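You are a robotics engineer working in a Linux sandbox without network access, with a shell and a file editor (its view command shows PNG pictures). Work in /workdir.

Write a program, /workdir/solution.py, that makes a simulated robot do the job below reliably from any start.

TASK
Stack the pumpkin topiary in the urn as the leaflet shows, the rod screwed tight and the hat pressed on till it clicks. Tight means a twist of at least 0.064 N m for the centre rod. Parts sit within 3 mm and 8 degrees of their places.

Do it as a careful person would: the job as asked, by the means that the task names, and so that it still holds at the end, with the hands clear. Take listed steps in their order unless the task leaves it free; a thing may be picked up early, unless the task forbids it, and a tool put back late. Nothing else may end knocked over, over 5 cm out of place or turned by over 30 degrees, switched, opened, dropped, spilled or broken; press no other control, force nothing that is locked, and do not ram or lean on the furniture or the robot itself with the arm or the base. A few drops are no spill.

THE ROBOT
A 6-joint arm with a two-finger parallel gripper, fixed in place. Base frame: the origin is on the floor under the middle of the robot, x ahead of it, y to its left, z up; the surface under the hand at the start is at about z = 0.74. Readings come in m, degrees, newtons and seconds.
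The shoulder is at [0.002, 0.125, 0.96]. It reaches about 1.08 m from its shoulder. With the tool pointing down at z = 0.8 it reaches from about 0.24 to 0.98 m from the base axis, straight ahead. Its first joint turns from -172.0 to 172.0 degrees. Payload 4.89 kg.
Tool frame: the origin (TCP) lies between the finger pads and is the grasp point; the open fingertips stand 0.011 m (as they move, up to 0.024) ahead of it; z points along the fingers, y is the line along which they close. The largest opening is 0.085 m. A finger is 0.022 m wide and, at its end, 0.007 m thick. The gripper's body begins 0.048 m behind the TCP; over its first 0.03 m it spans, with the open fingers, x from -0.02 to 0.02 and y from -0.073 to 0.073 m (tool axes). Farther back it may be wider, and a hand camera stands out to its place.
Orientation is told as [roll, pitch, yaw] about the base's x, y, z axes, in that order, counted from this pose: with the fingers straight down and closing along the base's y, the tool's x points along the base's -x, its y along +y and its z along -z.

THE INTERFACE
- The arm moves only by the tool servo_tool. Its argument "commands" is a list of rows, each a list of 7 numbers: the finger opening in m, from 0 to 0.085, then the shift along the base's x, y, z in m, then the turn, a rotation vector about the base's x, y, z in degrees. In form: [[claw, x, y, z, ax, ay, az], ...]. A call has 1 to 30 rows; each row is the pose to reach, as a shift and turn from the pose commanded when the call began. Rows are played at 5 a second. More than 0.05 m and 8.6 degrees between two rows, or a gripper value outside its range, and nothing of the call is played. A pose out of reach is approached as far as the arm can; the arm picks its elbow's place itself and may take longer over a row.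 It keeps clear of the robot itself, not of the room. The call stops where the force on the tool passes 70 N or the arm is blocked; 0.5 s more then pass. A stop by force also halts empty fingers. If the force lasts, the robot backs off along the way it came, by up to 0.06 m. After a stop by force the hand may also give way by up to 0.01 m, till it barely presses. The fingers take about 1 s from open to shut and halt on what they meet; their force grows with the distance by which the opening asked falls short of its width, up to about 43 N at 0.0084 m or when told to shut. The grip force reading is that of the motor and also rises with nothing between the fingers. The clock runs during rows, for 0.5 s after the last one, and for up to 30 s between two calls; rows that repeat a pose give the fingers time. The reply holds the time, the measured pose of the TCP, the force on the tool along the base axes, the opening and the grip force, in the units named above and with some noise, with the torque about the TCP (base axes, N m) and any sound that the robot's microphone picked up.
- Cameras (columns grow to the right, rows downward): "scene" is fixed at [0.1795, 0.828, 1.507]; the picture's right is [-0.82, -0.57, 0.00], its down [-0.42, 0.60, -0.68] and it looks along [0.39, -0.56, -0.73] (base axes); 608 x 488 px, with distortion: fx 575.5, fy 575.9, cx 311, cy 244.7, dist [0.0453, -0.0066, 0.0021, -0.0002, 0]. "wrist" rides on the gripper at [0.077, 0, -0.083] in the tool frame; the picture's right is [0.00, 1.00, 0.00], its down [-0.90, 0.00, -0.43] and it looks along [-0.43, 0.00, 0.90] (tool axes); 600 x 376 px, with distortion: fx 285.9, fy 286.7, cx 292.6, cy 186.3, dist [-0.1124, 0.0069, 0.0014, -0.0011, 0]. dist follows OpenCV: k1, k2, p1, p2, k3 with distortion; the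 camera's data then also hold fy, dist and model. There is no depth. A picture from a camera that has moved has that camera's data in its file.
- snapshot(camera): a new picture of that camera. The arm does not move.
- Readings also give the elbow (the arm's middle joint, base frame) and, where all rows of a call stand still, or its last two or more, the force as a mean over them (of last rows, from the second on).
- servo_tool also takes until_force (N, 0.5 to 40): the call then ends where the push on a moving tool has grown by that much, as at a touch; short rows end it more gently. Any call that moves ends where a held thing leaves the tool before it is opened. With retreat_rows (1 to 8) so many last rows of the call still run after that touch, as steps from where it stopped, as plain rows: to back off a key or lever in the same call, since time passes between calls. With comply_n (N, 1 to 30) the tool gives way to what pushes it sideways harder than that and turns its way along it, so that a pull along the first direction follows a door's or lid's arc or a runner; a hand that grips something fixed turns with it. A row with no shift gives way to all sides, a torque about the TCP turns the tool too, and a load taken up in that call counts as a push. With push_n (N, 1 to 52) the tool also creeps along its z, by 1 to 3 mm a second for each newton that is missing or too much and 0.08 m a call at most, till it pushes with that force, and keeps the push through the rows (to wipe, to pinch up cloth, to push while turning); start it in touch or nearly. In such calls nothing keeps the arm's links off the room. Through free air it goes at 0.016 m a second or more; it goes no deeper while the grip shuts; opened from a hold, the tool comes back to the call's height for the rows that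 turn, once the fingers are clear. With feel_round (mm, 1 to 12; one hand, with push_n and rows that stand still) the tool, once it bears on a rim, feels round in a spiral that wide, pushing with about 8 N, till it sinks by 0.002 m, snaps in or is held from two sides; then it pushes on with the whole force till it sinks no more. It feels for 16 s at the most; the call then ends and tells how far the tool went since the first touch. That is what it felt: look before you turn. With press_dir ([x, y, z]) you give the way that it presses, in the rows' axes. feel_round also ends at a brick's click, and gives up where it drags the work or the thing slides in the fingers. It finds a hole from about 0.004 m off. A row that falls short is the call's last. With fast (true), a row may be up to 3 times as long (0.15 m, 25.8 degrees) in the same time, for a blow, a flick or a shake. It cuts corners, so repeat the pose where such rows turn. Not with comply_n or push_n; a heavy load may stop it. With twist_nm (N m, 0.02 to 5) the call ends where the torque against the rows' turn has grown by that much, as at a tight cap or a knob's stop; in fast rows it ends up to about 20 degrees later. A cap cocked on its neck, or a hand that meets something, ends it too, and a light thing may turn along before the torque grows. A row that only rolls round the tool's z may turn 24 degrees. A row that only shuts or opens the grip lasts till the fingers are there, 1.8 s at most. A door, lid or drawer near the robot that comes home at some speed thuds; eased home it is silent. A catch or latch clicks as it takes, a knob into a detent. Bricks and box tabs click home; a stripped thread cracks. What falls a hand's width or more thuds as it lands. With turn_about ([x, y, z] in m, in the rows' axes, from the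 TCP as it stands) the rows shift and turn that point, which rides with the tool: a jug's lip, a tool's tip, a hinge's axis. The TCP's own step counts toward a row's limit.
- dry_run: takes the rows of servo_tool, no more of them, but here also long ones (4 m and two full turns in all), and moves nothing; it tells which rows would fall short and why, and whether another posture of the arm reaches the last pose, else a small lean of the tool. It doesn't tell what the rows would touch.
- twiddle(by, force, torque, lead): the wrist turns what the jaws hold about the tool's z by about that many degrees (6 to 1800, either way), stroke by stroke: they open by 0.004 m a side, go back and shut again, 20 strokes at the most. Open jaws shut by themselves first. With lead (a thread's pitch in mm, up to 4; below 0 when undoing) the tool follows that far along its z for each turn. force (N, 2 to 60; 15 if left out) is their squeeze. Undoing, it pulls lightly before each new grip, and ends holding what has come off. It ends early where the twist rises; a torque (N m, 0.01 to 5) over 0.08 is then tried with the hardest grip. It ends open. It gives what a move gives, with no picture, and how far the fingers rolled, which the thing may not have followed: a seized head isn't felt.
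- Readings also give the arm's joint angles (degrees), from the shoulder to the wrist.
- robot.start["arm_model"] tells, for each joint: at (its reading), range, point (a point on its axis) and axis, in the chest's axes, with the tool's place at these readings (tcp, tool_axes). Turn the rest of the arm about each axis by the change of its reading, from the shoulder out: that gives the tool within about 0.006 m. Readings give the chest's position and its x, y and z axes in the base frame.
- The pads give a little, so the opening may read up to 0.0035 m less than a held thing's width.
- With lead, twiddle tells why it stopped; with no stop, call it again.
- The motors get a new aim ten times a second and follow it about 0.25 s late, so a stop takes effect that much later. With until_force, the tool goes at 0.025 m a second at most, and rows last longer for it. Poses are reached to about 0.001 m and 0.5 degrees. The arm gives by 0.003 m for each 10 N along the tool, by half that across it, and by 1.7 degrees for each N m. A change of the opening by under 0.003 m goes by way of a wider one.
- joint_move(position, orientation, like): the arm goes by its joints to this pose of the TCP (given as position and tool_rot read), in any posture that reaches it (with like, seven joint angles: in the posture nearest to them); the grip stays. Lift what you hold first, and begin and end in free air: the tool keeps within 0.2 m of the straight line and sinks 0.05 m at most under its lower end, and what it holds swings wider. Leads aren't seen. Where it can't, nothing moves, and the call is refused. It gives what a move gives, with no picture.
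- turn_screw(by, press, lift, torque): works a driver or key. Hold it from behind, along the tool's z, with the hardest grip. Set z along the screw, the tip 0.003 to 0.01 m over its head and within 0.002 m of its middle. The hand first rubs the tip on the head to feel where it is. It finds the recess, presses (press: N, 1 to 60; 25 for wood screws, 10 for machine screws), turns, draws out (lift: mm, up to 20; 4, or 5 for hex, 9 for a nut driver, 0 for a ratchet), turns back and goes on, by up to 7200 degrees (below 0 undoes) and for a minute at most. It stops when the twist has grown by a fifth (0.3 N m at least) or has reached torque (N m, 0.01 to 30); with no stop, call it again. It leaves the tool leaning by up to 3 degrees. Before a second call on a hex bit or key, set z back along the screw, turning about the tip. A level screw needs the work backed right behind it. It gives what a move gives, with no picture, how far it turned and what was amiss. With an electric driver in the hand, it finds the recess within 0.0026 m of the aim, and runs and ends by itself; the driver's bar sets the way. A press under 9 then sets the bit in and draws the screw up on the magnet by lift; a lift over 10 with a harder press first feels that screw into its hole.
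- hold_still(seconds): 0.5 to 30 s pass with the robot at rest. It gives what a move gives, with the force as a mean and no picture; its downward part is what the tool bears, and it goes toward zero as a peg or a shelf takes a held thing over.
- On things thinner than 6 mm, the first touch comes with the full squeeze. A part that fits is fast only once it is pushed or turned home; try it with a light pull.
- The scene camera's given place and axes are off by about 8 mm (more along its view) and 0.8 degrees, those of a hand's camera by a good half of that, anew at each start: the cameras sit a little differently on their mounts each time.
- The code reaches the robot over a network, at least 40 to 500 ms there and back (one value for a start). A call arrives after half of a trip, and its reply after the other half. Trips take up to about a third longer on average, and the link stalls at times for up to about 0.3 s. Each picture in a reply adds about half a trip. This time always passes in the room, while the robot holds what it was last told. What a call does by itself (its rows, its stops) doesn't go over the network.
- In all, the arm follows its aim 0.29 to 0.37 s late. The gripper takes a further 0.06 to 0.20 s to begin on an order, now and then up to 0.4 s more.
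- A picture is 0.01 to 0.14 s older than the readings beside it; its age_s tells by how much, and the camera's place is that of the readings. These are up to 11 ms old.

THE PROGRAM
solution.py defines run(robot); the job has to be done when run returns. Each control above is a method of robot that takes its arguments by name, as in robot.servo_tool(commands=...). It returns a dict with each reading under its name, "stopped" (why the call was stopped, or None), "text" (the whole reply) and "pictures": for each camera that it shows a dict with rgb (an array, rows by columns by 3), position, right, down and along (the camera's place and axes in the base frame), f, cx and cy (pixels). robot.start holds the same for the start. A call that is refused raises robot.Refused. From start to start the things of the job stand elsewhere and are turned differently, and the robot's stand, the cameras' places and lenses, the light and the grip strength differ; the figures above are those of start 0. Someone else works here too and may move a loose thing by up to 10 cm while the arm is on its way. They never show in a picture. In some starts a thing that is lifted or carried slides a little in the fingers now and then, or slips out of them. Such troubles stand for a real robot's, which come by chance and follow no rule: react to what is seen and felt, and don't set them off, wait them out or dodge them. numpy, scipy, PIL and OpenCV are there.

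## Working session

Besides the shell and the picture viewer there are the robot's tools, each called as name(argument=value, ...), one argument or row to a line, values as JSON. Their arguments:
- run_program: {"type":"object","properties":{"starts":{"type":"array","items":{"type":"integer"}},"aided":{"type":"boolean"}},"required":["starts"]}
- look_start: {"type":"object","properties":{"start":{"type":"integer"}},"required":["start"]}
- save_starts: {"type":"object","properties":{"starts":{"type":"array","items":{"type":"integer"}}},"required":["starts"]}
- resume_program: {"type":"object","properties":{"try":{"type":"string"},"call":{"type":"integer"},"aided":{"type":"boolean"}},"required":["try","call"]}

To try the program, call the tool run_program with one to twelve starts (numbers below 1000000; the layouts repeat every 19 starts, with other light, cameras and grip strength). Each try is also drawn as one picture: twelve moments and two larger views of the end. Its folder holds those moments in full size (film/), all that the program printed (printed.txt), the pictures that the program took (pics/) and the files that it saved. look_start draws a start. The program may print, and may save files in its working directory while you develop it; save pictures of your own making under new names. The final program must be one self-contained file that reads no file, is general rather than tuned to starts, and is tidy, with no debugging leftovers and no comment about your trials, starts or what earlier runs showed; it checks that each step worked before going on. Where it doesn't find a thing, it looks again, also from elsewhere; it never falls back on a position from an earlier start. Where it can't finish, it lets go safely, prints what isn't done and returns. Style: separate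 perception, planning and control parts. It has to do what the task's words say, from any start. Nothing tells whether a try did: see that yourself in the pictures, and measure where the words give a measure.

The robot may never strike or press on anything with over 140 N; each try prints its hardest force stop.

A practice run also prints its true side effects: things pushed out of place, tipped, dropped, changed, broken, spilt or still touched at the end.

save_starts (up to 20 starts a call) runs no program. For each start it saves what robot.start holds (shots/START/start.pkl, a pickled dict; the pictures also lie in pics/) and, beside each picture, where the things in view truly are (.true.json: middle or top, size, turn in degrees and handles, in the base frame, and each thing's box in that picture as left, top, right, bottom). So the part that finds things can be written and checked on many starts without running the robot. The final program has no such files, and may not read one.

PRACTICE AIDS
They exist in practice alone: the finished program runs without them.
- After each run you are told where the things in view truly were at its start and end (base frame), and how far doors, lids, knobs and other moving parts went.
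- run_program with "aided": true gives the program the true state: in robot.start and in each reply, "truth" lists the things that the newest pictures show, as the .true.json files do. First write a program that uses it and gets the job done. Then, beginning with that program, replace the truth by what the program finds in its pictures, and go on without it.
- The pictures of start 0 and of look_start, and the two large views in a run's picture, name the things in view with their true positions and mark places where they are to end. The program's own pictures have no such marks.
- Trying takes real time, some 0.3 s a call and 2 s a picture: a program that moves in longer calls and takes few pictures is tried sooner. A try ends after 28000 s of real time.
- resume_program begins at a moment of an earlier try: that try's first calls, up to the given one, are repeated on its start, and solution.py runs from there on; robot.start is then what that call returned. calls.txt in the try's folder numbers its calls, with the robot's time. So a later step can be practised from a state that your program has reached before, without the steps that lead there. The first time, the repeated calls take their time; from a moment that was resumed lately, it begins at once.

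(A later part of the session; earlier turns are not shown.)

```bash
cd /workdir; cat src/20_perception.py
```

```text
# =============================================================================
# 2. Perception
# =============================================================================

# Colours as log(red / green) and log(blue / green), once the table's wood has set the white balance.
WOOD_TINT = (0.22, -0.33)
TINTS = {"wood": [WOOD_TINT, (0.27, -0.45), (0.16, -0.2)], "grey": [(0.01, -0.02)], "moss": [(-0.16, -0.41)],
         "leaf": [(-0.31, -0.85)], "orange": [(0.70, -1.2), (0.6, -0.65)], "purple": [(0.6, 1.0), (0.3, 0.55)]}
TONE_AXES = np.array([[1 / 3, 1 / 3, 1 / 3], [1, -1, 0], [0, -1, 1]], np.float32)
DARK_LEVEL = 8.0
HAT_PROFILE = [(0.0277, 0.0), (0.0277, 0.0036), (0.016, 0.005), (0.0135, 0.017), (0.0005, 0.056)]
ROD_PROFILE = [(0.0055, 0.0), (0.0059, 0.004), (0.0059, 0.133), (0.004, 0.136)]


class View:
    """A picture with the place of its camera; `mount` corrects that place in the camera's axes."""

    def __init__(self, picture, mount=np.zeros(6), hulls=()):
        self.rgb = cv2.GaussianBlur(np.asarray(picture["rgb"], np.float32), (0, 0), 0.6)
        self.focal = np.array([picture["f"], picture.get("fy", picture["f"])], float)
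        self.middle = np.array([picture["cx"], picture["cy"]], float)
        self.lens = np.array(picture.get("dist", np.zeros(5)), float)
        self.given_position = np.array(picture["position"], float)
        self.given_axes = Rotation.from_matrix([picture["right"], picture["down"], picture["along"]]).as_matrix()
        self.hulls = hulls
        self.correct(mount)

    def correct(self, mount):
        self.mount = mount
        self.position = self.given_position + mount[:3] @ self.given_axes
        self.axes = rotation(mount[3:]) @ self.given_axes
        vars(self).pop("clear", None)

    def project(self, points):
        local = (points - self.position) @ self.axes.T
        depth = np.maximum(local[..., 2], 1e-3)
        x, y = np.clip(local[..., 0] / depth, -1.8, 1.8), np.clip(local[..., 1] / depth, -1.8, 1.8)
        k1, k2, p1, p2, k3 = self.lens
        r2 = x * x + y * y
        radial = 1 + r2 * (k1 + r2 * (k2 + r2 * k3))
        bent = [x * radial + 2 * p1 * x * y + p2 * (r2 + 2 * x * x),
                y * radial + 2 * p2 * x * y + p1 * (r2 + 2 * y * y)]
        return np.stack(bent, -1) * self.focal + self.middle

    def line_pixels(self, points, tangents):
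        """Where points on lines are in the picture, and the lines' normals there."""
        pixels = self.project(points)
        along = unit(self.project(points + 1e-4 * tangents) - pixels)
        return pixels, np.stack([along[..., 1], -along[..., 0]], -1)

    def aim(self, z):
        """The place at height z in the middle of the picture."""
        return self.position + self.axes[2] * (z - self.position[2]) / min(self.axes[2][2], -0.1)

    @cached_property
    def clear(self):
        """1 where the picture is not covered by the robot's own fingers."""
        mask = np.pad(np.ones(np.subtract(self.rgb.shape[:2], 4), np.uint8), 2)
        for corners in self.hulls:
            cv2.fillConvexPoly(mask, cv2.convexHull(self.project(corners).round().astype(np.int32)), 0)
        return mask.astype(np.float32)

    @cached_property
    def tone(self):
        """Brightness and two tints on a log scale, with the wood at its usual values."""
        tone = np.log(self.rgb + DARK_LEVEL) @ TONE_AXES.T
        some = tone[::3, ::3].reshape(-1, 3)
        wood = some[(some[:, 0] > 4.2) & (np.abs(some[:, 1:] - WOOD_TINT) < (0.19, 0.2)).all(1)]
        usual = np.median(wood, 0) if len(wood) > 200 else np.array([5.0, *WOOD_TINT])
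        return (tone - usual + (0.0, *WOOD_TINT)).astype(np.float32)

    @cached_property
    def colours(self):
        """For each colour's name, 1 where the picture has that colour."""
        tint = self.tone[..., 1:]
        miss = np.array([np.min([np.linalg.norm(tint - np.float32(each), axis=-1) for each in tints], 0)
                         for tints in TINTS.values()])
        masks = {name: miss.argmin(0) == k for k, name in enumerate(TINTS)}
        masks["black"] = self.tone[..., 0] < -0.7 - 1.5 * np.linalg.norm(tint - (0.08, -0.05), axis=-1)
        return {name: mask.astype(np.float32) for name, mask in masks.items()}

    @cached_property
    def slopes(self):
        """How the tone changes along the columns and along the rows."""
        tone = cv2.GaussianBlur(self.tone * np.float32([1.0, 2.0, 2.0]), (0, 0), 0.8)
        return [cv2.Sobel(tone, cv2.CV_32F, dx, 1 - dx, scale=1 / 4) for dx in (1, 0)]


def sample(image, pixels, method=cv2.INTER_LINEAR):
    """Values of an image at an array of pixels; zero outside it."""
    flat = pixels.reshape(-1, 2).astype(np.float32)
    rows = np.resize(flat, (-(-len(flat) // 512), 512, 2))
    values = cv2.remap(image, rows, None, method).reshape((-1,) + image.shape[2:])
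    return values[:len(flat)].reshape(pixels.shape[:-1] + image.shape[2:])


# ---- What the things look like ----------------------------------------------


@lru_cache(maxsize=None)
def surface(kind):
    """Points on a part's surface, in its own frame."""
    angles = np.arange(0, 360, LOBE / 16 if kind in PUMPKINS else 1.25)[:, None]
    if kind in PUMPKINS:
        latitude = np.radians(np.linspace(-88, 88, 37))
        girth = np.cos(latitude) ** 0.75
        groove = 0.17 * (1 - np.abs(np.sin(np.radians(4 * angles))) ** 0.37)
        radii = kind.radius * (0.3 + 0.7 * girth) * (1 - groove * girth ** 0.67)
        heights = kind.height / 2 * np.sin(latitude)
    elif kind is COLLAR:
        radii = np.interp(np.abs(wrap(angles, LOBE)), [0, 7.5, 15, 22.5], [0.0176, 0.0211, 0.0232, kind.radius])
        heights = np.array([-0.003, kind.height / 2])
    else:
        profile = np.array(HAT_PROFILE if kind is HAT else ROD_PROFILE)
        if kind is HAT:
            profile = np.vstack([profile[:-2], np.linspace(profile[-2], profile[-1], 24)])
        radii, heights = profile[:, 0], profile[:, 1] - kind.height / 2
    return (heading(angles) * radii[..., None] + heights[:, None] * UP).reshape(-1, 3)


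def outline(kind, eye, count=96):
    """Evenly spaced points and tangents on a part's outline as an eye sees it, in its own frame."""
    points = surface(kind)
    middle = -0.016 * UP if kind is HAT else np.zeros(3)
    along = unit(middle - eye)
    plane = turn_between(UP, -along)[:, :2]
    flat = (points - eye) @ plane / ((points - eye) @ along)[:, None]
    if kind is ROD:
        order = cv2.convexHull(flat.astype(np.float32), returnPoints=False)[:, 0]
    else:
        sector = (np.arctan2(flat[:, 1], flat[:, 0]) / (2 * np.pi) % 1 * count).astype(int)
        order = np.lexsort((np.hypot(*flat.T), sector))
        order = order[np.append(np.diff(sector[order]) != 0, True)]
    order = np.append(order, order[0])
    length = np.append(0, np.cumsum(np.linalg.norm(np.diff(flat[order], axis=0), axis=1)))
    even = np.linspace(0, length[-1], count, endpoint=False)
    chosen = np.stack([np.interp(even, length, column) for column in points[order].T], -1)
    flat = (chosen - eye) @ plane / ((chosen - eye) @ along)[:, None]
    return chosen, unit(np.roll(flat, -1, 0) - np.roll(flat, 1, 0)) @ plane.T


def circle(radius, z, count, facing=None, least=0.0):
    """Points and tangents of a level circle; with `facing`, only its side toward that direction."""
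    angles = np.arange(count) * 360 / count
    if facing is not None:
        angles = angles[heading(angles) @ facing > least]
    return radius * heading(angles) + z * UP, heading(angles + 90)


def segment(a, b, count):
    return np.linspace(a, b, count), np.tile(unit(np.subtract(b, a)), (count, 1))


def bore_rims(kind, eye):
    """The near rim of a part's bore, and as much of the far rim as shows through it."""
    near, far = np.sign(eye[2]) * (kind.height / 2 - 0.001 * (kind is not COLLAR)) * np.array([1, -1])
    points, tangents = circle(BORE_RADIUS, far, 28)
    crossing = points + (eye - points) * (near - far) / (eye[2] - far)
    shown = np.hypot(crossing[:, 0], crossing[:, 1]) < BORE_RADIUS - 0.0008
    return [circle(BORE_RADIUS, near, 28), (points[shown], tangents[shown])]


def lines_of(thing, view):
    """Points and tangents, in the thing's own frame, of the lines that it shows in a view."""
    kind, eye = thing.kind, thing.to_own(view.position)
    if kind is MOSS:
        lines = [circle(kind.radius, 0.0, 180)]
    elif kind in (TRAY, PLINTH):
        x, y = np.array(TRAY_SIZE) / 2 if kind is TRAY else (kind.radius, kind.radius)
        corner = TRAY_CORNER if kind is TRAY else 0.002
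        lines = [segment((side * x, corner - y, 0), (side * x, y - corner, 0), 30) for side in (-1, 1)]
        lines += [segment((corner - x, side * y, 0), (x - corner, side * y, 0), 30) for side in (-1, 1)]
    elif kind is LEAFLET:
        slope = 0.08 * np.array([np.tan(np.radians(LEAFLET_LEAN)), 0, 1])
        left, right = np.array([0, kind.radius, 0]), np.array([0, -kind.radius, 0])
        lines = [segment(left, right, 60), segment(left, left + slope, 10), segment(right, right + slope, 10)]
    else:
        lines = [outline(kind, eye)]
        if kind is HAT:
            lines += [circle(radius, z - kind.height / 2, 40, unit(eye), least)
                      for (radius, z), least in zip(HAT_PROFILE[2:4], (-0.1, -0.25))]
        elif kind in STACK and abs(unit(eye)[2]) > 0.5:
            lines += bore_rims(kind, eye)
    return np.vstack([points for points, _ in lines]), np.vstack([tangents for _, tangents in lines])


# ---- Measuring a thing by its edges -----------------------------------------


def nearest_edges(view, pixels, normals, reach, brightness_counts):
    """Along each normal, how far off the clearest edge is (in pixels) and how far it can be trusted."""
    offsets = np.arange(-reach - 1, reach + 1.01, 0.25)
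    colours = sample(view.rgb, pixels[:, None] + normals[:, None] * offsets[:, None], cv2.INTER_CUBIC)
    tone = colours / (colours.mean(1, keepdims=True) + DARK_LEVEL) @ TONE_AXES.T * (brightness_counts, 2.0, 2.0)
    step = np.linalg.norm(tone[:, 8:] - tone[:, :-8], axis=-1)
    offsets = offsets[4:-4]
    peaks = (step >= np.roll(step, 1, 1)) & (step > np.roll(step, -1, 1))
    peaks[:, [0, -1]] = False
    best = np.argmax(peaks * step * np.exp(-0.7 * (offsets / reach) ** 2), 1)
    strength = (peaks * step)[np.arange(len(best)), best]
    return offsets[best], np.clip((strength - 0.03) / 0.12, 0, 1)


@dataclass
class Measurement:
    thing: Thing
    support: float       # share of the visible lines that the pictures confirm
    visible: float       # share of the lines that are in the pictures


def measure(thing, views, shift_spread, turn_spread=0.0, mount_spread=0.0, reaches=(4, 2.5, 1.5)):
    """Fit a thing's lines to the edges in the views. The spreads tell how far off its place, its
    attitude and the camera's mount may be; a corrected mount is left in the views."""
    spread = np.concatenate([np.broadcast_to(shift_spread, 3), np.broadcast_to(turn_spread, 3),
                             np.broadcast_to(mount_spread, 6)])
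    free, mount = np.flatnonzero(spread), views[0].mount
    brightness_counts = 1.0 if thing.kind in KIT else 0.0

    def posed(values):
        change = np.zeros(12)
        change[free] = values * spread[free]
        if spread[6:].any():
            for view in views:
                view.correct(mount + change[6:])
        return thing.moved(change[:3], change[3:6])

    def misses(values):
        now = posed(values)
        return np.concatenate([np.sum((view.project(now.to_base(own)) - found) * normals, 1)
                               for view, own, found, normals, _ in pairs])

    def residuals(values):
        miss = misses(values)
        softened = np.sign(miss) * np.sqrt(np.log1p((miss / 0.5) ** 2))
        return np.append(0.7 * softened * np.sqrt(trust), values)

    values = np.zeros(len(free))
    for reach in reaches:
        now, pairs, total = posed(values), [], 0
        for view in views:
            own, tangents = lines_of(now, view)
            pixels, normals = view.line_pixels(now.to_base(own), tangents @ now.frame.T)
            shown = sample(view.clear, pixels) > 0.99
            total += len(own)
            if shown.sum() > 4:
                offsets, trust = nearest_edges(view, pixels[shown], normals[shown], reach, brightness_counts)
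                found = pixels[shown] + normals[shown] * offsets[:, None]
                pairs.append((view, own[shown], found, normals[shown], trust))
        if not pairs:
            return Measurement(thing, 0.0, 0.0)
        trust = np.concatenate([pair[-1] for pair in pairs])
        values = optimize.least_squares(residuals, values, max_nfev=10, ftol=1e-4).x
    support = np.mean((np.abs(misses(values)) < 0.8) * np.minimum(1, 2 * trust))
    return Measurement(posed(values), float(support), len(trust) / total)


def edge_agreement(view, pixels, normals):
    """From 0 to 1: how clearly an edge runs through each pixel, square to its normal."""
    dx, dy = (sample(slope, pixels) for slope in view.slopes)
    x, y = normals[..., :1], normals[..., 1:]
    across, along = np.linalg.norm(dx * x + dy * y, axis=-1), np.linalg.norm(dx * y - dy * x, axis=-1)
    excess = np.maximum(across - along, 0)
    return excess / (excess + 0.06 + 0.5 * along) * sample(view.clear, pixels)


def best_match(thing, views, reach, turns=(0.0,)):
    """The thing, shifted on its level by up to `reach` and turned about its axis, to suit the views best."""
    scales = [(view.project(thing.centre + 1e-3 * np.eye(3)[:2]) - view.project(thing.centre)) / 1e-3 for view in views]
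    steps = np.arange(-reach, reach + 1e-6, 1.2 / np.abs(scales).max())
    shifts = np.stack(np.meshgrid(steps, steps, [0.0]), -1).reshape(-1, 3)
    rated = []
    for turn in turns:
        turned, score = thing.moved(0.0, turn * thing.axis), 0.0
        for view in views:
            own, tangents = (array[::2] for array in lines_of(turned, view))
            normals = view.line_pixels(turned.to_base(own), tangents @ turned.frame.T)[1]
            score += edge_agreement(view, view.project(turned.to_base(own) + shifts[:, None]), normals).mean(1)
        rated.append((score.max(), turned.moved(shifts[score.argmax()])))
    return max(rated, key=lambda pair: pair[0])[1]
```

```bash
cd /workdir; cat src/21_finding.py
```

```text
# ---- Finding things on the table --------------------------------------------

FINGER_MARGIN_PX = 15


class TopView:
    """Pictures laid out as a map of a square piece of one level."""

    def __init__(self, views, middle, reach, cell):
        self.views, self.cell = views, cell
        steps = np.arange(-reach, reach, cell)
        self.places = middle + np.stack([*np.meshgrid(steps, steps), np.zeros((len(steps),) * 2)], -1)
        self.pixels = [view.project(self.places) for view in views]
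        self.clear = [sample(cv2.erode(view.clear, np.ones((FINGER_MARGIN_PX,) * 2)), pixels)
                      for view, pixels in zip(views, self.pixels)]

    def kernel_places(self, reach):
        steps = self.cell * np.arange(-int(reach / self.cell), int(reach / self.cell) + 1)
        return np.stack([*np.meshgrid(steps, steps), np.zeros((len(steps),) * 2)], -1)

    @cached_property
    def seen(self):
        return np.sum(self.clear, 0)

    def total(self, colour):
        """In how many of the views each place has this colour."""
        return np.sum([sample(view.colours[colour], pixels) * clear
                       for view, pixels, clear in zip(self.views, self.pixels, self.clear)], 0)

    def mean(self, total, kernel):
        """Mean under a kernel round each place; it fades where little of the kernel was seen."""
        kernel = (kernel / kernel.sum()).astype(np.float32)
        return smear(total, kernel) / np.maximum(smear(self.seen, kernel), 0.7)

    def colour_between(self, colour, inner, outer):
        radii = np.linalg.norm(self.kernel_places(outer), axis=-1)
        return self.mean(self.total(colour), (radii >= inner) & (radii <= outer))

    def roundness(self, radius):
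        """How well a circle of this radius round each place follows edges."""
        around = self.kernel_places(radius + 0.006)
        ring = np.exp(-0.5 * ((np.linalg.norm(around, axis=-1) - radius) / 0.0015) ** 2)
        twice = 2 * np.arctan2(around[..., 1], around[..., 0])
        ring /= ring.sum()
        total = 0.0
        for view, pixels, clear in zip(self.views, self.pixels, self.clear):
            tone = sample(view.tone, pixels) * np.float32([1.0, 2.0, 2.0])
            dx, dy = (cv2.Sobel(tone, cv2.CV_32F, k, 1 - k, scale=1 / 4) for k in (1, 0))
            weight = cv2.erode(clear, np.ones((3, 3))) / ((dx * dx + dy * dy).sum(-1) + 0.1 ** 2)
            total += smear((dx * dx - dy * dy).sum(-1) * weight, ring * np.cos(twice))
            total += smear((2 * dx * dy).sum(-1) * weight, ring * np.sin(twice))
        return total / np.maximum(smear(self.seen, ring), 0.8)

    def peaks(self, score, spacing, least):
        """(score, place) of the local maxima, the best first."""
        size = 2 * int(spacing / self.cell) + 1
        found = np.argwhere((score == ndimage.maximum_filter(score, size)) & (score > least))
        return sorted(((float(score[r, c]), self.places[r, c]) for r, c in found), key=lambda peak: -peak[0])


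def smear(image, kernel):
    return cv2.filter2D(image.astype(np.float32), -1, kernel.astype(np.float32), borderType=cv2.BORDER_CONSTANT)


def find_moss(views, near, reach=0.6):
    """The green disc in the urn, on the level of `near`, or None. A stack may hide its middle."""
    top = TopView(views, near, reach, 0.003)
    score = top.colour_between("moss", 0.031, 0.043) - top.colour_between("moss", 0.054, 0.066)
    peaks = top.peaks(cv2.GaussianBlur(score, (0, 0), 1.0), 0.05, 0.55)
    return Thing(MOSS, peaks[0][1]) if peaks else None


def best_template(top, kind, inside, outside, yaws, allowed):
    """Where a template is most grey inside and least so outside: (score, thing)."""
    around, grey, rated = top.kernel_places(kind.radius + 0.04), top.total("grey"), []
    for yaw in yaws:
        own = around @ rotation(yaw * UP)
        score = (top.mean(grey, inside(own)) + top.mean(top.seen - grey, outside(own)) - 1) * allowed(top.places, yaw)
        place = np.unravel_index(score.argmax(), score.shape)
        rated.append((score[place], Thing(kind, top.places[place], rotation(yaw * UP))))
    return max(rated, key=lambda pair: pair[0])


def find_leaflet(views, scene):
    """The lower edge of the leaflet, which stands behind the urn and faces it."""
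    def paper(own):
        return (own[..., 0] > 0.002) & (own[..., 0] < 0.035) & (np.abs(own[..., 1]) < LEAFLET.radius - 0.01)

    def table(own):
        return (np.abs(own[..., 0] + 0.012) < 0.01) & (np.abs(own[..., 1]) < LEAFLET.radius) | \
               (np.abs(own[..., 0]) < 0.02) & (np.abs(np.abs(own[..., 1]) - LEAFLET.radius - 0.025) < 0.012)

    def behind_urn(places, yaw):
        return (np.abs((places - scene.moss) @ heading(yaw) - 0.23) < 0.17) & \
               (np.abs((places - scene.moss) @ heading(yaw + 90)) < 0.2)

    top = TopView(views, at_height(scene.moss, scene.table), 0.62, 0.005)
    score, leaflet = best_template(top, LEAFLET, paper, table, azimuth(scene.moss) + np.arange(-90, 91, 3), behind_urn)
    return leaflet if score > 0.5 else None


def behind_leaflet(scene, places):
    if scene.leaflet is None:
        return np.zeros(places.shape[:-1], bool)
    own = scene.leaflet.to_own(places)
    return (own[..., 0] > -0.005) & (np.abs(own[..., 1]) < LEAFLET.radius + 0.4 * own[..., 0])


def find_trays(views, scene):
    def band(low, high):
        return lambda own: np.abs(tray_distance(Thing(TRAY, np.zeros(3)), own) - (low + high) / 2) < (high - low) / 2

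    top = TopView(views, at_height(scene.moss, scene.table + TRAY_RIM), 0.5, 0.004)
    free, trays = ~behind_leaflet(scene, top.places), []
    for _ in range(2):
        score, tray = best_template(top, TRAY, band(-0.025, -0.002), band(0.002, 0.016), np.arange(0, 180, 3),
                                    lambda places, yaw: free)
        if score > 0.5:
            trays.append(tray)
            free = free & (tray_distance(tray, top.places) > 0.07)
    return trays


def find_heaps(views, scene):
    """Heaps of cloth: patches of orange or purple that are much larger than any pumpkin."""
    top = TopView(views, at_height(scene.moss, scene.table + 0.03), 0.7, 0.005)
    heaps = []
    for colour in ("orange", "purple"):
        cloth = (top.total(colour) > 0.5 * np.maximum(top.seen, 1)) & ~behind_leaflet(scene, top.places)
        cloth = ndimage.binary_fill_holes(ndimage.binary_closing(cloth, iterations=2))
        depth = ndimage.distance_transform_edt(cloth) * top.cell
        labels, count = ndimage.label(depth > 0.012)
        for label in range(1, count + 1):
            if depth[labels == label].max() > 0.04:
                (x, y), radius = cv2.minEnclosingCircle(top.places[labels == label][:, :2].astype(np.float32))
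                heaps += [(x, y, radius, scene.table + CLOTH_HEIGHT / 2), (x, y, radius / 2, scene.table + CLOTH_HEIGHT)]
    return heaps


def part_candidates(kind, views, scene, near, reach):
    """(score, part) for each place round `near` that has the roundness and colour of a standing part."""
    level, radius = {ROD: (PEG_FOOT, PEG_RADIUS), HAT: (0.005, HAT.radius)}.get(
        kind, (kind.height / 2 + 0.003, kind.radius - 0.0013))
    top = TopView(views, at_height(near, scene.table + level), reach, 0.002)

    def inside(*colours):
        return sum(top.colour_between(colour, 0.0, 0.8 * radius) for colour in colours)

    colour = top.colour_between(kind.colour, 0.4 * radius, 0.8 * radius)
    if kind is HAT:                 # its brim may shine grey, but its band stays orange
        band = inside("orange")
        colour = (1.5 * colour + 4 * np.minimum(band, 0.1)) * (band < 0.6) * (inside("purple", "leaf") < 0.3)
    elif kind is MEDIUM:            # in shadow it takes on the colour of the table
        colour = (1 + colour) / 2 * (1 - 2 * inside("orange", "purple", "leaf", "moss", "black"))
    elif kind is ROD:               # what shows from above is the round foot of its peg
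        colour *= 2 * top.colour_between("grey", 1.2 * radius, 2 * radius)
    else:
        colour -= top.colour_between(kind.colour, 1.35 * radius, 1.7 * radius)
    beside_urn = np.linalg.norm((top.places - scene.moss)[..., :2], axis=-1) > URN_RADIUS + 0.005
    score = top.roundness(radius) * np.clip(colour, 0, 1) * beside_urn * ~behind_leaflet(scene, top.places)
    return [(value, standing(kind, place, scene)) for value, place in top.peaks(score, 0.02, 0.25)]


def standing(kind, place, scene):
    foot = scene.table + PEG_FOOT if kind is ROD else scene.support(place)
    return Thing(kind, at_height(place, foot + kind.height / 2))


def in_sight(thing, view):
    """How much of the thing's lines is in the picture and not behind the fingers."""
    own = lines_of(thing, view)[0]
    return float(sample(view.clear, view.project(thing.to_base(own))).mean())


def confirm(part, views, reach):
    """Measure an upright part that is within `reach` of its place, in the two views that show it best."""
    def worth(view):
        return in_sight(part, view) ** 3 / np.linalg.norm(view.position - part.centre)

    shown = sorted((view for view in views if in_sight(part, view) > 0.55), key=worth)[-2:]
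    if not shown:
        return Measurement(part, 0.0, 0.0)
    lobed = part.kind in STACK
    part = best_match(part, shown, reach, np.arange(-LOBE / 2, LOBE / 2, LOBE / 6) if lobed else (0.0,))
    return measure(part, shown, (0.003, 0.003, 0.0), (0.0, 0.0, 6.0 * lobed))


def find_parts(kind, views, scene, near, reach):
    """The parts of this kind that stand round `near`, the surest first."""
    rated = []
    for score, part in part_candidates(kind, views, scene, near, reach)[:6]:
        found = confirm(part, views, 0.005)
        if score * found.support > 0.23 and found.support > 0.45:
            rated.append((score * found.support, found.thing))
    return [part for _, part in sorted(rated, key=lambda pair: -pair[0])]


def update_parts(scene, views, near, reach):
    """Bring the list of loose parts up to date; returns those that the views show."""
    seen = []
    for kind in dict.fromkeys(scene.wanted):
        count = scene.wanted.count(kind)
        found = find_parts(kind, views, scene, near, reach)[:count]
        unseen = [part for part in scene.loose
                  if part.kind is kind and all(apart(part.centre, other.centre) > 0.02 for other in found)]
        unseen.sort(key=lambda part: max(in_sight(part, view) for view in views))
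        scene.loose = [part for part in scene.loose if part.kind is not kind] + (found + unseen)[:count]
        seen += found
    return seen


def update_furnishings(scene, views, overview):
    """Find the leaflet, the trays and the cloths in the hand camera's views and the scene camera's."""
    leaflet = find_leaflet(views + [overview], scene)
    if leaflet is not None:
        scene.leaflet = measure(leaflet, views, (0.006, 0.006, 0.0), (0.0, 0.0, 2.0), reaches=(6, 3, 1.5)).thing
    scene.trays = [measure(tray, views, (0.005, 0.005, 0.0), (0.0, 0.0, 2.0), reaches=(5, 2.5, 1.5)).thing
                   for tray in find_trays(views, scene)]
    scene.heaps = find_heaps(views + [overview], scene)


def calibrate(views, moss, height_spread):
    """Correct the hand camera's mount, so that all views agree on the disc of moss; measures that disc."""
    return measure(Thing(MOSS, moss), views, (0.01, 0.01, height_spread),
                   mount_spread=(0.004, 0.004, 0.008, 0.5, 0.5, 0.5), reaches=(12, 5, 2.5, 1.5))


def measure_urn_yaw(scene, views):
    plinth = Thing(PLINTH, at_height(scene.moss, scene.table + PLINTH_HEIGHT))
    plinth = best_match(plinth, views, 0.0, np.arange(0, 90, 2.0))
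    return measure(plinth, views, 0.0, (0.0, 0.0, 3.0)).thing.yaw


def measure_moss(view, expected):
    """The middle of the moss, on the level where it is expected, or None."""
    for guess in (Thing(MOSS, expected), find_moss([view], expected, 0.2)):
        if guess is not None:
            found = measure(guess, [view], (0.004, 0.004, 0.0), reaches=(6, 3, 1.5))
            if found.support * found.visible > 0.42:
                return found.thing.centre
    return None


def measure_held(part, view):
    """A held part that may have slid or turned in the fingers."""
    if part.kind is ROD:
        return measure(part, [view], 0.003, (1.5, 1.5, 0.0), reaches=(8, 4, 2.5, 1.5))
    lobed = part.kind in STACK
    part = best_match(part, [view], 0.008, np.arange(-LOBE / 2, LOBE / 2, LOBE / 6) if lobed else (0.0,))
    return measure(part, [view], 0.003, (4.0, 4.0, 6.0 * lobed), reaches=(5, 3, 2, 1.5))


def measure_mounted(part, view):
    """A part that is on the urn's axis, at about its place."""
    lobed = part.kind in STACK
    part = best_match(part, [view], 0.0, np.arange(-LOBE / 2, LOBE / 2, LOBE / 6) if lobed else (0.0,))
    return measure(part, [view], (0.0003, 0.0003, 0.004), (0.0, 0.0, 6.0 * lobed), reaches=(6, 3, 1.5))
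```

```bash
cd /workdir; cat src/30_planning.py; cat src/40_control.py
```

```text
# =============================================================================
# 3. Planning
# =============================================================================


class ArmModel:
    """Kinematics of the arm in the posture it starts in: elbow up, wrist over the tool."""

    JOINT_MARGIN = 4.0
    LEAST_ELBOW_BEND = 14.0

    def __init__(self, start):
        model = start["arm_model"]
        chest, turn = np.array(start["chest position"]), np.array(start["chest axes"]).T
        self.moving = [i for i, (low, high) in enumerate(model["range"]) if high > low]
        self.home = np.array(model["at"], float)[self.moving]
        self.points = np.array(model["point"], float)[self.moving] @ turn.T + chest
        self.axes = unit(np.array(model["axis"], float)[self.moving] @ turn.T)
        self.tcp = turn @ np.array(model["tcp"]) + chest
        self.tool = turn @ Rotation.from_matrix(np.array(model["tool_axes"]).T).as_matrix()
        self.low, self.high = (np.array(model["range"], float)[self.moving]
                               + [self.JOINT_MARGIN, -self.JOINT_MARGIN]).T
        self.low[2] = self.LEAST_ELBOW_BEND
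        self.home_yaw = azimuth(-self.tool[:, 0])

    def forward(self, joints):
        """For rows of joint angles: joint points, joint axes, TCP and tool axes."""
        count = len(joints)
        turn, shift = np.tile(np.eye(3), (count, 1, 1)), np.zeros((count, 3))
        points, axes = [], []
        for i, (point, axis) in enumerate(zip(self.points, self.axes)):
            points.append(turn @ point + shift)
            axes.append(turn @ axis)
            turn = turn @ rotation(np.outer(joints[:, i] - self.home[i], axis))
            shift = points[-1] - turn @ point
        return np.stack(points, 1), np.stack(axes, 1), turn @ self.tcp + shift, turn @ self.tool

    def natural_yaw(self, point):
        """The yaw at which the last joint is in the middle of its range."""
        return self.home_yaw + self.home[5] + self.swing(point)

    def swing(self, point):
        pivot = self.points[0]
        return azimuth(point - pivot) - azimuth(self.tcp - pivot)

    def inverse(self, poses):
        """Joint angles for each pose, and whether the arm gets there within its limits."""
        goal = np.array([pose.point for pose in poses])
        goal_axes = np.array([pose.axes for pose in poses])
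        joints = np.tile(self.home, (len(poses), 1))
        joints[:, 0] += [self.swing(pose.point) for pose in poses]
        joints[:, 5] = [self.natural_yaw(pose.point) - pose.yaw for pose in poses]
        for _ in range(25):
            points, axes, tcp, tool = self.forward(joints)
            twist = np.radians(rotation_vector(goal_axes @ tool.transpose(0, 2, 1)))
            error = np.hstack([goal - tcp, 0.3 * twist])
            miss = np.linalg.norm(error, axis=1)
            if miss.max() < 2e-4:
                break
            jacobian = np.concatenate([np.cross(axes, tcp[:, None] - points), 0.3 * axes], 2)
            normal = jacobian @ jacobian.transpose(0, 2, 1) + 1e-5 * np.eye(6)
            step = np.degrees(np.linalg.solve(normal, jacobian @ error[..., None])[..., 0])
            joints += step * np.minimum(1, 20 / (np.abs(step).max(1, keepdims=True) + 1e-9))
            joints[:, 2] = np.maximum(joints[:, 2], self.low[2] / 2)
        within = ((joints >= self.low) & (joints <= self.high)).all(1)
        return joints, within & (miss < 1e-3) & (np.abs(joints[:, 4] - 90) < 70)

    def link_spheres(self, joints):
        """Spheres (x, y, z, radius) round the forearm and the wrist, for rows of joint angles."""
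        points, axes, _, tool = self.forward(joints)
        elbow, first, second, flange = points[:, 2], points[:, 3], points[:, 4], points[:, 5]
        out = -tool[:, :, 2]
        centre = flange + out * np.sum((second - flange) * out, 1, keepdims=True)
        links = [(elbow, first, 9), (first, second + 0.02 * unit(second - first), 5),
                 (second - 0.02 * unit(centre - second), centre, 4), (centre + 0.02 * out, flange, 4)]
        places = np.concatenate([np.linspace(a, b, count, axis=1) for a, b, count in links], 1)
        return np.concatenate([places, np.full(places.shape[:2] + (1,), 0.055)], 2)


def fingertip_reach(opening):
    """How far the fingertips stand ahead of the TCP; they swing on links as they close."""
    link = 0.0571
    return 0.011 + link * (np.sqrt(1 - ((opening / 2 - 0.005) / link) ** 2) - 0.754)


def finger_spheres(opening):
    """Small spheres over the two fingers, in the tool frame."""
    half, tip = opening / 2, fingertip_reach(opening)
    outline = [(0.001, 0.001), (0.006, 0.001), (0.012, 0.007), (0.012, 0.016), (0.012, 0.026)]
    return np.array([(x, side * (half + out), tip - back, 0.001) for side in (-1, 1)
                     for x in (-0.010, -0.005, 0.0, 0.005, 0.010) for out, back in outline])


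def hand_spheres(opening):
    """Spheres over the linkage, the body and the camera, in the tool frame."""
    half, tip = opening / 2, fingertip_reach(opening)
    spheres = [(0, 0, z, 0.044) for z in (-0.125, -0.15, -0.18)]
    spheres += [(0.082, 0, -0.101, 0.023), (0.05, 0, -0.115, 0.010)]
    for side in (-1, 1):
        links = np.linspace((0, side * (half + 0.021), tip - 0.046), (0, side * 0.060, -0.076), 4)
        spheres += [(*place, 0.015) for place in links]
        spheres += [(0, side * (half + 0.006), tip - 0.040, 0.015), (0, side * 0.010, -0.066, 0.019),
                    (0, side * 0.030, -0.085, 0.020)]
        spheres += [(-0.044, side * 0.012, z, 0.017) for z in (-0.092, -0.110)]
    return np.array(spheres)


def part_spheres(part):
    """Spheres over a part, in whatever frame the part is given in."""
    kind = part.kind
    if kind is ROD:
        return np.array([(*place, kind.radius) for place in
                         np.linspace(part.foot + part.axis * kind.radius, part.top, 10)])
    thick = 0.003 if kind is HAT else kind.height / 2
    first = unit(np.cross(part.axis, [0.0, 1.0, 0.01]))
    ring = rotation(np.outer(np.arange(0, 360, 30), part.axis)) @ first * (kind.radius - thick)
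    return np.c_[ring + part.foot + part.axis * thick, np.full(len(ring), thick)]


def tray_distance(tray, places):
    """Signed distance from a tray's outer edge, seen from above; below zero inside."""
    middle, yaw = tray
    corner = 0.014
    local = (places[..., :2] - middle[:2]) @ np.array([heading(yaw)[:2], heading(yaw + 90)[:2]]).T
    over = np.abs(local) - (np.array(TRAY_SIZE) / 2 - corner)
    return np.linalg.norm(np.maximum(over, 0), axis=-1) + np.minimum(over.max(-1), 0) - corner


def support_height(scene, place):
    """Height of the surface that a part at this place stands on."""
    on_tray = any(tray_distance(tray, place) < 0 for tray in scene.trays)
    return scene.table + TRAY_FLOOR * on_tray


class Obstacles:
    """Distances to all that stands on the table, but for the parts in `leave_out`."""

    def __init__(self, scene, leave_out=()):
        self.scene = scene
        posts = list(scene.heaps)
        if scene.moss is not None:
            x, y, z = scene.moss
            posts += [(x, y, URN_RADIUS, z + 0.002), (x, y, PLINTH_REACH, scene.table + PLINTH_HEIGHT),
                      (x, y, 0.003, z + STUD_HEIGHT)]
        if scene.peg is not None:
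            posts.append((*scene.peg[:2], 0.004, scene.table + PEG_TOP))
        for part in scene.loose + scene.mounted:
            if not any(part is other for other in leave_out):
                posts += self.posts_of(part)
        self.posts = np.array(posts).reshape(-1, 4)

    @staticmethod
    def posts_of(part):
        kind = part.kind
        if part.axis[2] ** 2 < 0.9:
            spheres = part_spheres(part) if kind is ROD else [(*part.centre, kind.radius + 0.004)]
            return [(x, y, radius, z + radius) for x, y, z, radius in spheres]
        x, y, z = part.centre
        top = z + kind.height / 2
        if kind is HAT:
            return [(x, y, kind.radius, top - kind.height + 0.004), (x, y, kind.grip / 2, top)]
        return [(x, y, kind.radius, top)]

    def distance(self, places):
        def beside_and_above(beside, above):
            return np.where((beside > 0) & (above > 0), np.hypot(beside, above), np.maximum(beside, above))

        scene, z = self.scene, places[..., 2]
        nearest = np.full(z.shape, 1.0)
        for x, y, radius, top in self.posts:
            beside = np.hypot(places[..., 0] - x, places[..., 1] - y) - radius
            nearest = np.minimum(nearest, beside_and_above(beside, z - top))
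        for tray in scene.trays:
            beside = np.abs(tray_distance(tray, places) + 0.003) - 0.003
            nearest = np.minimum(nearest, beside_and_above(beside, z - scene.table - TRAY_RIM))
        if scene.leaflet is not None:
            edge, into = scene.leaflet
            lean = np.radians(LEAFLET_LEAN)
            setback = np.clip(z - scene.table, 0, LEAFLET_HEIGHT) * np.tan(lean)
            nearest = np.minimum(nearest, (setback - (places - edge) @ heading(into)) * np.cos(lean) - 0.003)
        return nearest


class Planner:
    """Chooses poses and paths that the arm can reach without touching anything."""

    def __init__(self, model, scene, hand):
        self.model, self.scene, self.hand = model, scene, hand

    def via_hub(self, start, goal):
        """Way points that change the attitude in open space, between the base and the urn."""
        middle = self.scene.moss if self.scene.moss is not None else (start.point + goal.point) / 2
        hub = 0.52 * heading(azimuth(middle)) + (self.scene.table + 0.34) * UP
        return [replace(start, point=hub), replace(goal, point=hub)]

    def robot_accepts(self, poses):
        """Whether the robot, which knows its own body, would reach these poses."""
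        way = self.via_hub(self.hand.pose, poses[0]) + [poses[0]]
        return self.hand.rehearse(way, poses[1:])[-len(poses):].all()

    def clearance(self, poses, opening, held=None, leave_out=()):
        """For each pose the least gap round fingers, hand, arm and held part; -1 if out of reach."""
        obstacles = Obstacles(self.scene, leave_out)
        joints, reached = self.model.inverse(poses)
        fingers, body = finger_spheres(opening), hand_spheres(opening)
        if held is not None:
            fingers = np.vstack([fingers, part_spheres(held)])

        def placed(spheres):
            return np.array([np.c_[pose.to_base(spheres[:, :3]), spheres[:, 3]] for pose in poses])

        def gaps(spheres, table_counts):
            distance = obstacles.distance(spheres[..., :3])
            if table_counts:
                distance = np.minimum(distance, spheres[..., 2] - self.scene.table)
            return (distance - spheres[..., 3]).min(1)

        # The bulkier and the less exactly known a piece of the robot is, the more room it gets.
        gap = np.minimum.reduce([gaps(placed(fingers), False), gaps(placed(body), True) - 0.003,
                                 gaps(self.model.link_spheres(joints), True) - 0.010])
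        return np.where(reached, gap, -1.0)

    def yaws(self, point, step, phase=0.0):
        """All yaws phase + k * step that the last joint allows near this point."""
        middle = self.model.natural_yaw(point)
        first = middle + wrap(phase - middle, step)
        return [yaw for yaw in first + step * np.arange(-180 // step, 180 // step + 1) if abs(yaw - middle) < 178]

    def within_reach(self, pose):
        """The pose itself, or the nearest one toward the arm's base that the arm reaches."""
        inward = -heading(azimuth(pose.point - self.model.points[0]))
        tries = [pose.shifted(inward * shift) for shift in np.arange(0, 0.4, 0.02)]
        reached = self.model.inverse(tries)[1]
        return tries[int(np.argmax(reached))] if reached.any() else None

    def path(self, goal, opening, held=None, margin=0.012):
        """Way points from here to goal: straight if that is clear, else over or round things."""
        start = self.hand.pose
        ends = self.clearance([start, goal], opening, held)
        if ends[1] < 0:
            raise Trouble("a pose that is needed is blocked or out of reach")

        def is_clear(route):
            poses = [pose for a, b in zip([start] + route, route) for pose in a.steps_to(b, 0.012, 5.0)]
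            points = np.array([pose.point for pose in poses])
            gap = self.clearance(poses, opening, held)
            need = np.full(len(poses), margin)
            for end, end_gap in zip((start, goal), ends):
                away = np.linalg.norm(points - end.point, axis=1)
                need = np.minimum(need, max(end_gap, -0.02) - 0.002 + 0.1 * away)
            return (gap >= need).all()

        for route in self.routes(start, goal):
            if is_clear(route) and self.hand.rehearse(route).all():
                return route
        raise Trouble("no clear path was found for the arm")

    def routes(self, start, goal):
        yield [goal]
        lowest = max(start.point[2], goal.point[2])
        for detour in (False, True):
            for rise in (0.0, 0.03, 0.07, 0.12, 0.18, 0.25):
                if rise and lowest + rise > self.scene.table + 0.42:
                    break
                leave, arrive = (self.within_reach(replace(end, point=at_height(end.point, lowest + rise)))
                                 for end in (start, goal))
                if leave is None or arrive is None:
                    continue
                if detour:
                    yield [leave, *self.via_hub(start, goal), arrive, goal]
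                    yield [leave, *self.via_hub(start, goal), goal]
                else:
                    yield [leave, arrive, goal]
                    yield [leave, replace(arrive, point=leave.point), arrive, goal]
                    yield [leave, replace(leave, point=arrive.point), arrive, goal]
        yield [*self.via_hub(start, goal), goal]

    def viewpoint(self, target, distance, yaw, lean=CAMERA_PITCH, aside=(0.0, 0.0)):
        """The pose from which the hand camera sees target, `aside` of the picture's middle."""
        pitch = np.radians(CAMERA_PITCH)
        along, down = np.array([-np.sin(pitch), 0, np.cos(pitch)]), np.array([-np.cos(pitch), 0, -np.sin(pitch)])
        ray = unit(along + aside[0] * np.array([0.0, 1.0, 0.0]) + aside[1] * down)
        return Pose(target, yaw, lean).with_tool_point_at(CAMERA_IN_TOOL + distance * ray, target)

    def best(self, options, opening, held=None, leave_out=(), enough=0.015, least=0.001):
        """Of options (poses, cost, payload), the payload that has room at the lowest cost."""
        poses = [pose for option in options for pose in option[0]]
        gaps = np.split(self.clearance(poses, opening, held, leave_out),
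                        np.cumsum([len(option[0]) for option in options])[:-1])
        rated = [(cost + max(0.0, enough - gap.min()) / enough * 3, k)
                 for k, ((_, cost, _), gap) in enumerate(zip(options, gaps)) if gap.min() >= least]
        return next((options[k][2] for _, k in sorted(rated) if self.robot_accepts(options[k][0])), None)

    def grasp(self, part, now_yaw, leans):
        """A pose that holds an upright part, with each pad across two lobes where that has room."""
        kind, options = part.kind, []
        opening = approach_opening(kind)
        step = LOBE / 4 if kind is not COLLAR else LOBE / 2
        for rank, lean in enumerate(leans):
            for yaw in self.yaws(part.centre, step, part.yaw):
                off_lobes = 0.0 if kind in (ROD, HAT) else abs(wrap(yaw - part.yaw, LOBE)) / (LOBE / 2)
                for extra, pose in enumerate(grip_poses(part, yaw, lean)):
                    cost = 5 * rank + 2.0 * np.sqrt(off_lobes) + 1.2 * extra + abs(yaw - now_yaw) / 400
                    options.append(([pose.raised(rise) for rise in (0, 0.008, 0.025, 0.05)], cost, pose))
        return self.best(options, opening, leave_out=[part], enough=0.008)


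def approach_opening(kind):
    return kind.grip + (0.022 if kind in (ROD, HAT) else 0.016)


def grip_poses(part, yaw, lean):
    """Poses that hold the part from this side: the deep hold first, then a shallow one."""
    kind, pose = part.kind, Pose(part.centre, yaw, lean)
    tip = fingertip_reach(kind.grip)
    if kind is ROD:
        return [replace(pose, point=part.top - 0.022 * part.axis)]
    if kind is HAT:
        return [pose.with_tool_point_at(np.array([0, 0, tip]), part.foot + 0.005 * UP)]
    sine, cosine = np.sin(np.radians(max(lean, 0.1))), np.cos(np.radians(lean))
    corner, level, up = np.array([-PAD_WIDTH / 2, 0, tip]), np.array([cosine, 0, sine]), np.array([sine, 0, -cosine])
    poses = []
    for below in ((0.003,) if kind is COLLAR else (min(0.014, kind.height / 2 - 0.003), 0.006)):
        # The pads' lowest corner comes `below` the part's waist; the part is centred where they bear.
        bearing = below + (0.0035 if kind is COLLAR else 0.0)
        back = -bearing * sine / cosine
        front = min(bearing * cosine / sine, PAD_WIDTH / cosine + back)
        poses.append(pose.with_tool_point_at(corner + below * up + (back + front) / 2 * level, part.centre))
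    return poses


# =============================================================================
# 4. Control
# =============================================================================


class Hand:
    """Moves the tool and keeps the newest readings."""

    ROW_SHIFT, ROW_TURN, ROWS_PER_CALL = 0.035, 7.0, 20

    def __init__(self, robot, model):
        self.robot, self.model = robot, model
        self.reading = robot.start
        self.opening = min(FULL_OPEN, float(robot.start["grip_width"]))
        self.heard = ""

    @property
    def pose(self):
        point = np.array(self.reading["position"], float)
        roll, lean, yaw = self.reading["tool_rot"]
        expected = self.model.natural_yaw(point) - self.reading["joint angles"][-1]
        return Pose(point, expected + wrap(yaw - expected), lean, roll)

    @property
    def width(self):
        return float(self.reading["grip_width"])

    @property
    def force(self):
        return np.array(self.reading.get("mean force", self.reading["force"]), float)

    def note(self, reply):
        self.reading = reply
        self.heard += f" {reply.get('heard') or ''}"
        return reply

    def rows(self, poses):
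        start, rows, last = self.pose, [], np.zeros(3)
        for pose in poses:
            turn = rotation_vector(pose.axes @ start.axes.T)
            last = min((turn, turn - 360 * unit(turn)), key=lambda way: np.linalg.norm(way - last))
            rows.append([self.opening, *(pose.point - start.point), *last])
        return np.array(rows).tolist()

    def play(self, poses, **options):
        """One call of servo_tool through these poses; returns why it stopped early, or None."""
        return self.note(self.robot.servo_tool(commands=self.rows(poses), **options))["stopped"]

    def rehearse(self, route, then=()):
        """For poses along the route, and those in `then`: whether the robot would reach them."""
        for stretch in (1, 1.5, 2, 3, 5, 9):
            poses = [pose for a, b in zip([self.pose] + route, route)
                     for pose in a.steps_to(b, 0.04 * stretch, 12.0 * stretch)] + list(then)
            if len(poses) <= 30:
                break
        reached = np.ones(len(poses), bool)
        try:
            short = re.search(r"would fall short: rows? ([\d, ]+)", self.robot.dry_run(commands=self.rows(poses))["text"])
        except self.robot.Refused:
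            return ~reached
        if short:
            reached[[int(row) - 1 for row in re.findall(r"\d+", short.group(1))]] = False
        return reached

    def follow(self, route):
        """Go through free air along these way points, and come to rest."""
        poses = [pose for a, b in zip([self.pose] + route, route)
                 for pose in a.steps_to(b, self.ROW_SHIFT, self.ROW_TURN)]
        poses.append(poses[-1])
        for chunk in np.array_split(np.arange(len(poses)), -(-len(poses) // self.ROWS_PER_CALL)):
            stopped = self.play([poses[k] for k in chunk])
            if stopped:
                raise Trouble(f"a move was stopped: {stopped}")
        if np.linalg.norm(self.pose.point - route[-1].point) > 0.008:
            raise Trouble("the arm did not get to where it was sent")

    def settle_at(self, goal, in_tool=np.zeros(3), tolerance=0.0005):
        """Trim the pose until a point that rides with the tool is where `goal` puts it."""
        for _ in range(3):
            if np.linalg.norm(self.pose.to_base(in_tool) - goal.to_base(in_tool)) < tolerance:
                break
            self.play([goal, goal])

    def feel_toward(self, goal, force, row=0.005):
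        """Go straight toward goal; True if something was touched on the way."""
        poses = self.pose.steps_to(goal, row, 3.0)
        for chunk in np.array_split(np.arange(len(poses)), -(-len(poses) // 30)):
            if self.play([poses[k] for k in chunk], until_force=force):
                return True
        return False

    def set_opening(self, opening):
        self.opening = float(np.clip(opening, 0.0, FULL_OPEN))
        self.play([self.pose] * 3)

    def rest(self, seconds=0.5):
        self.note(self.robot.hold_still(seconds=seconds))
        return self.force

    def twiddle(self, by, torque):
        reply = self.note(self.robot.twiddle(by=by, force=15, torque=torque, lead=THREAD_PITCH_MM))
        self.opening = min(FULL_OPEN, self.width)
        return reply
```

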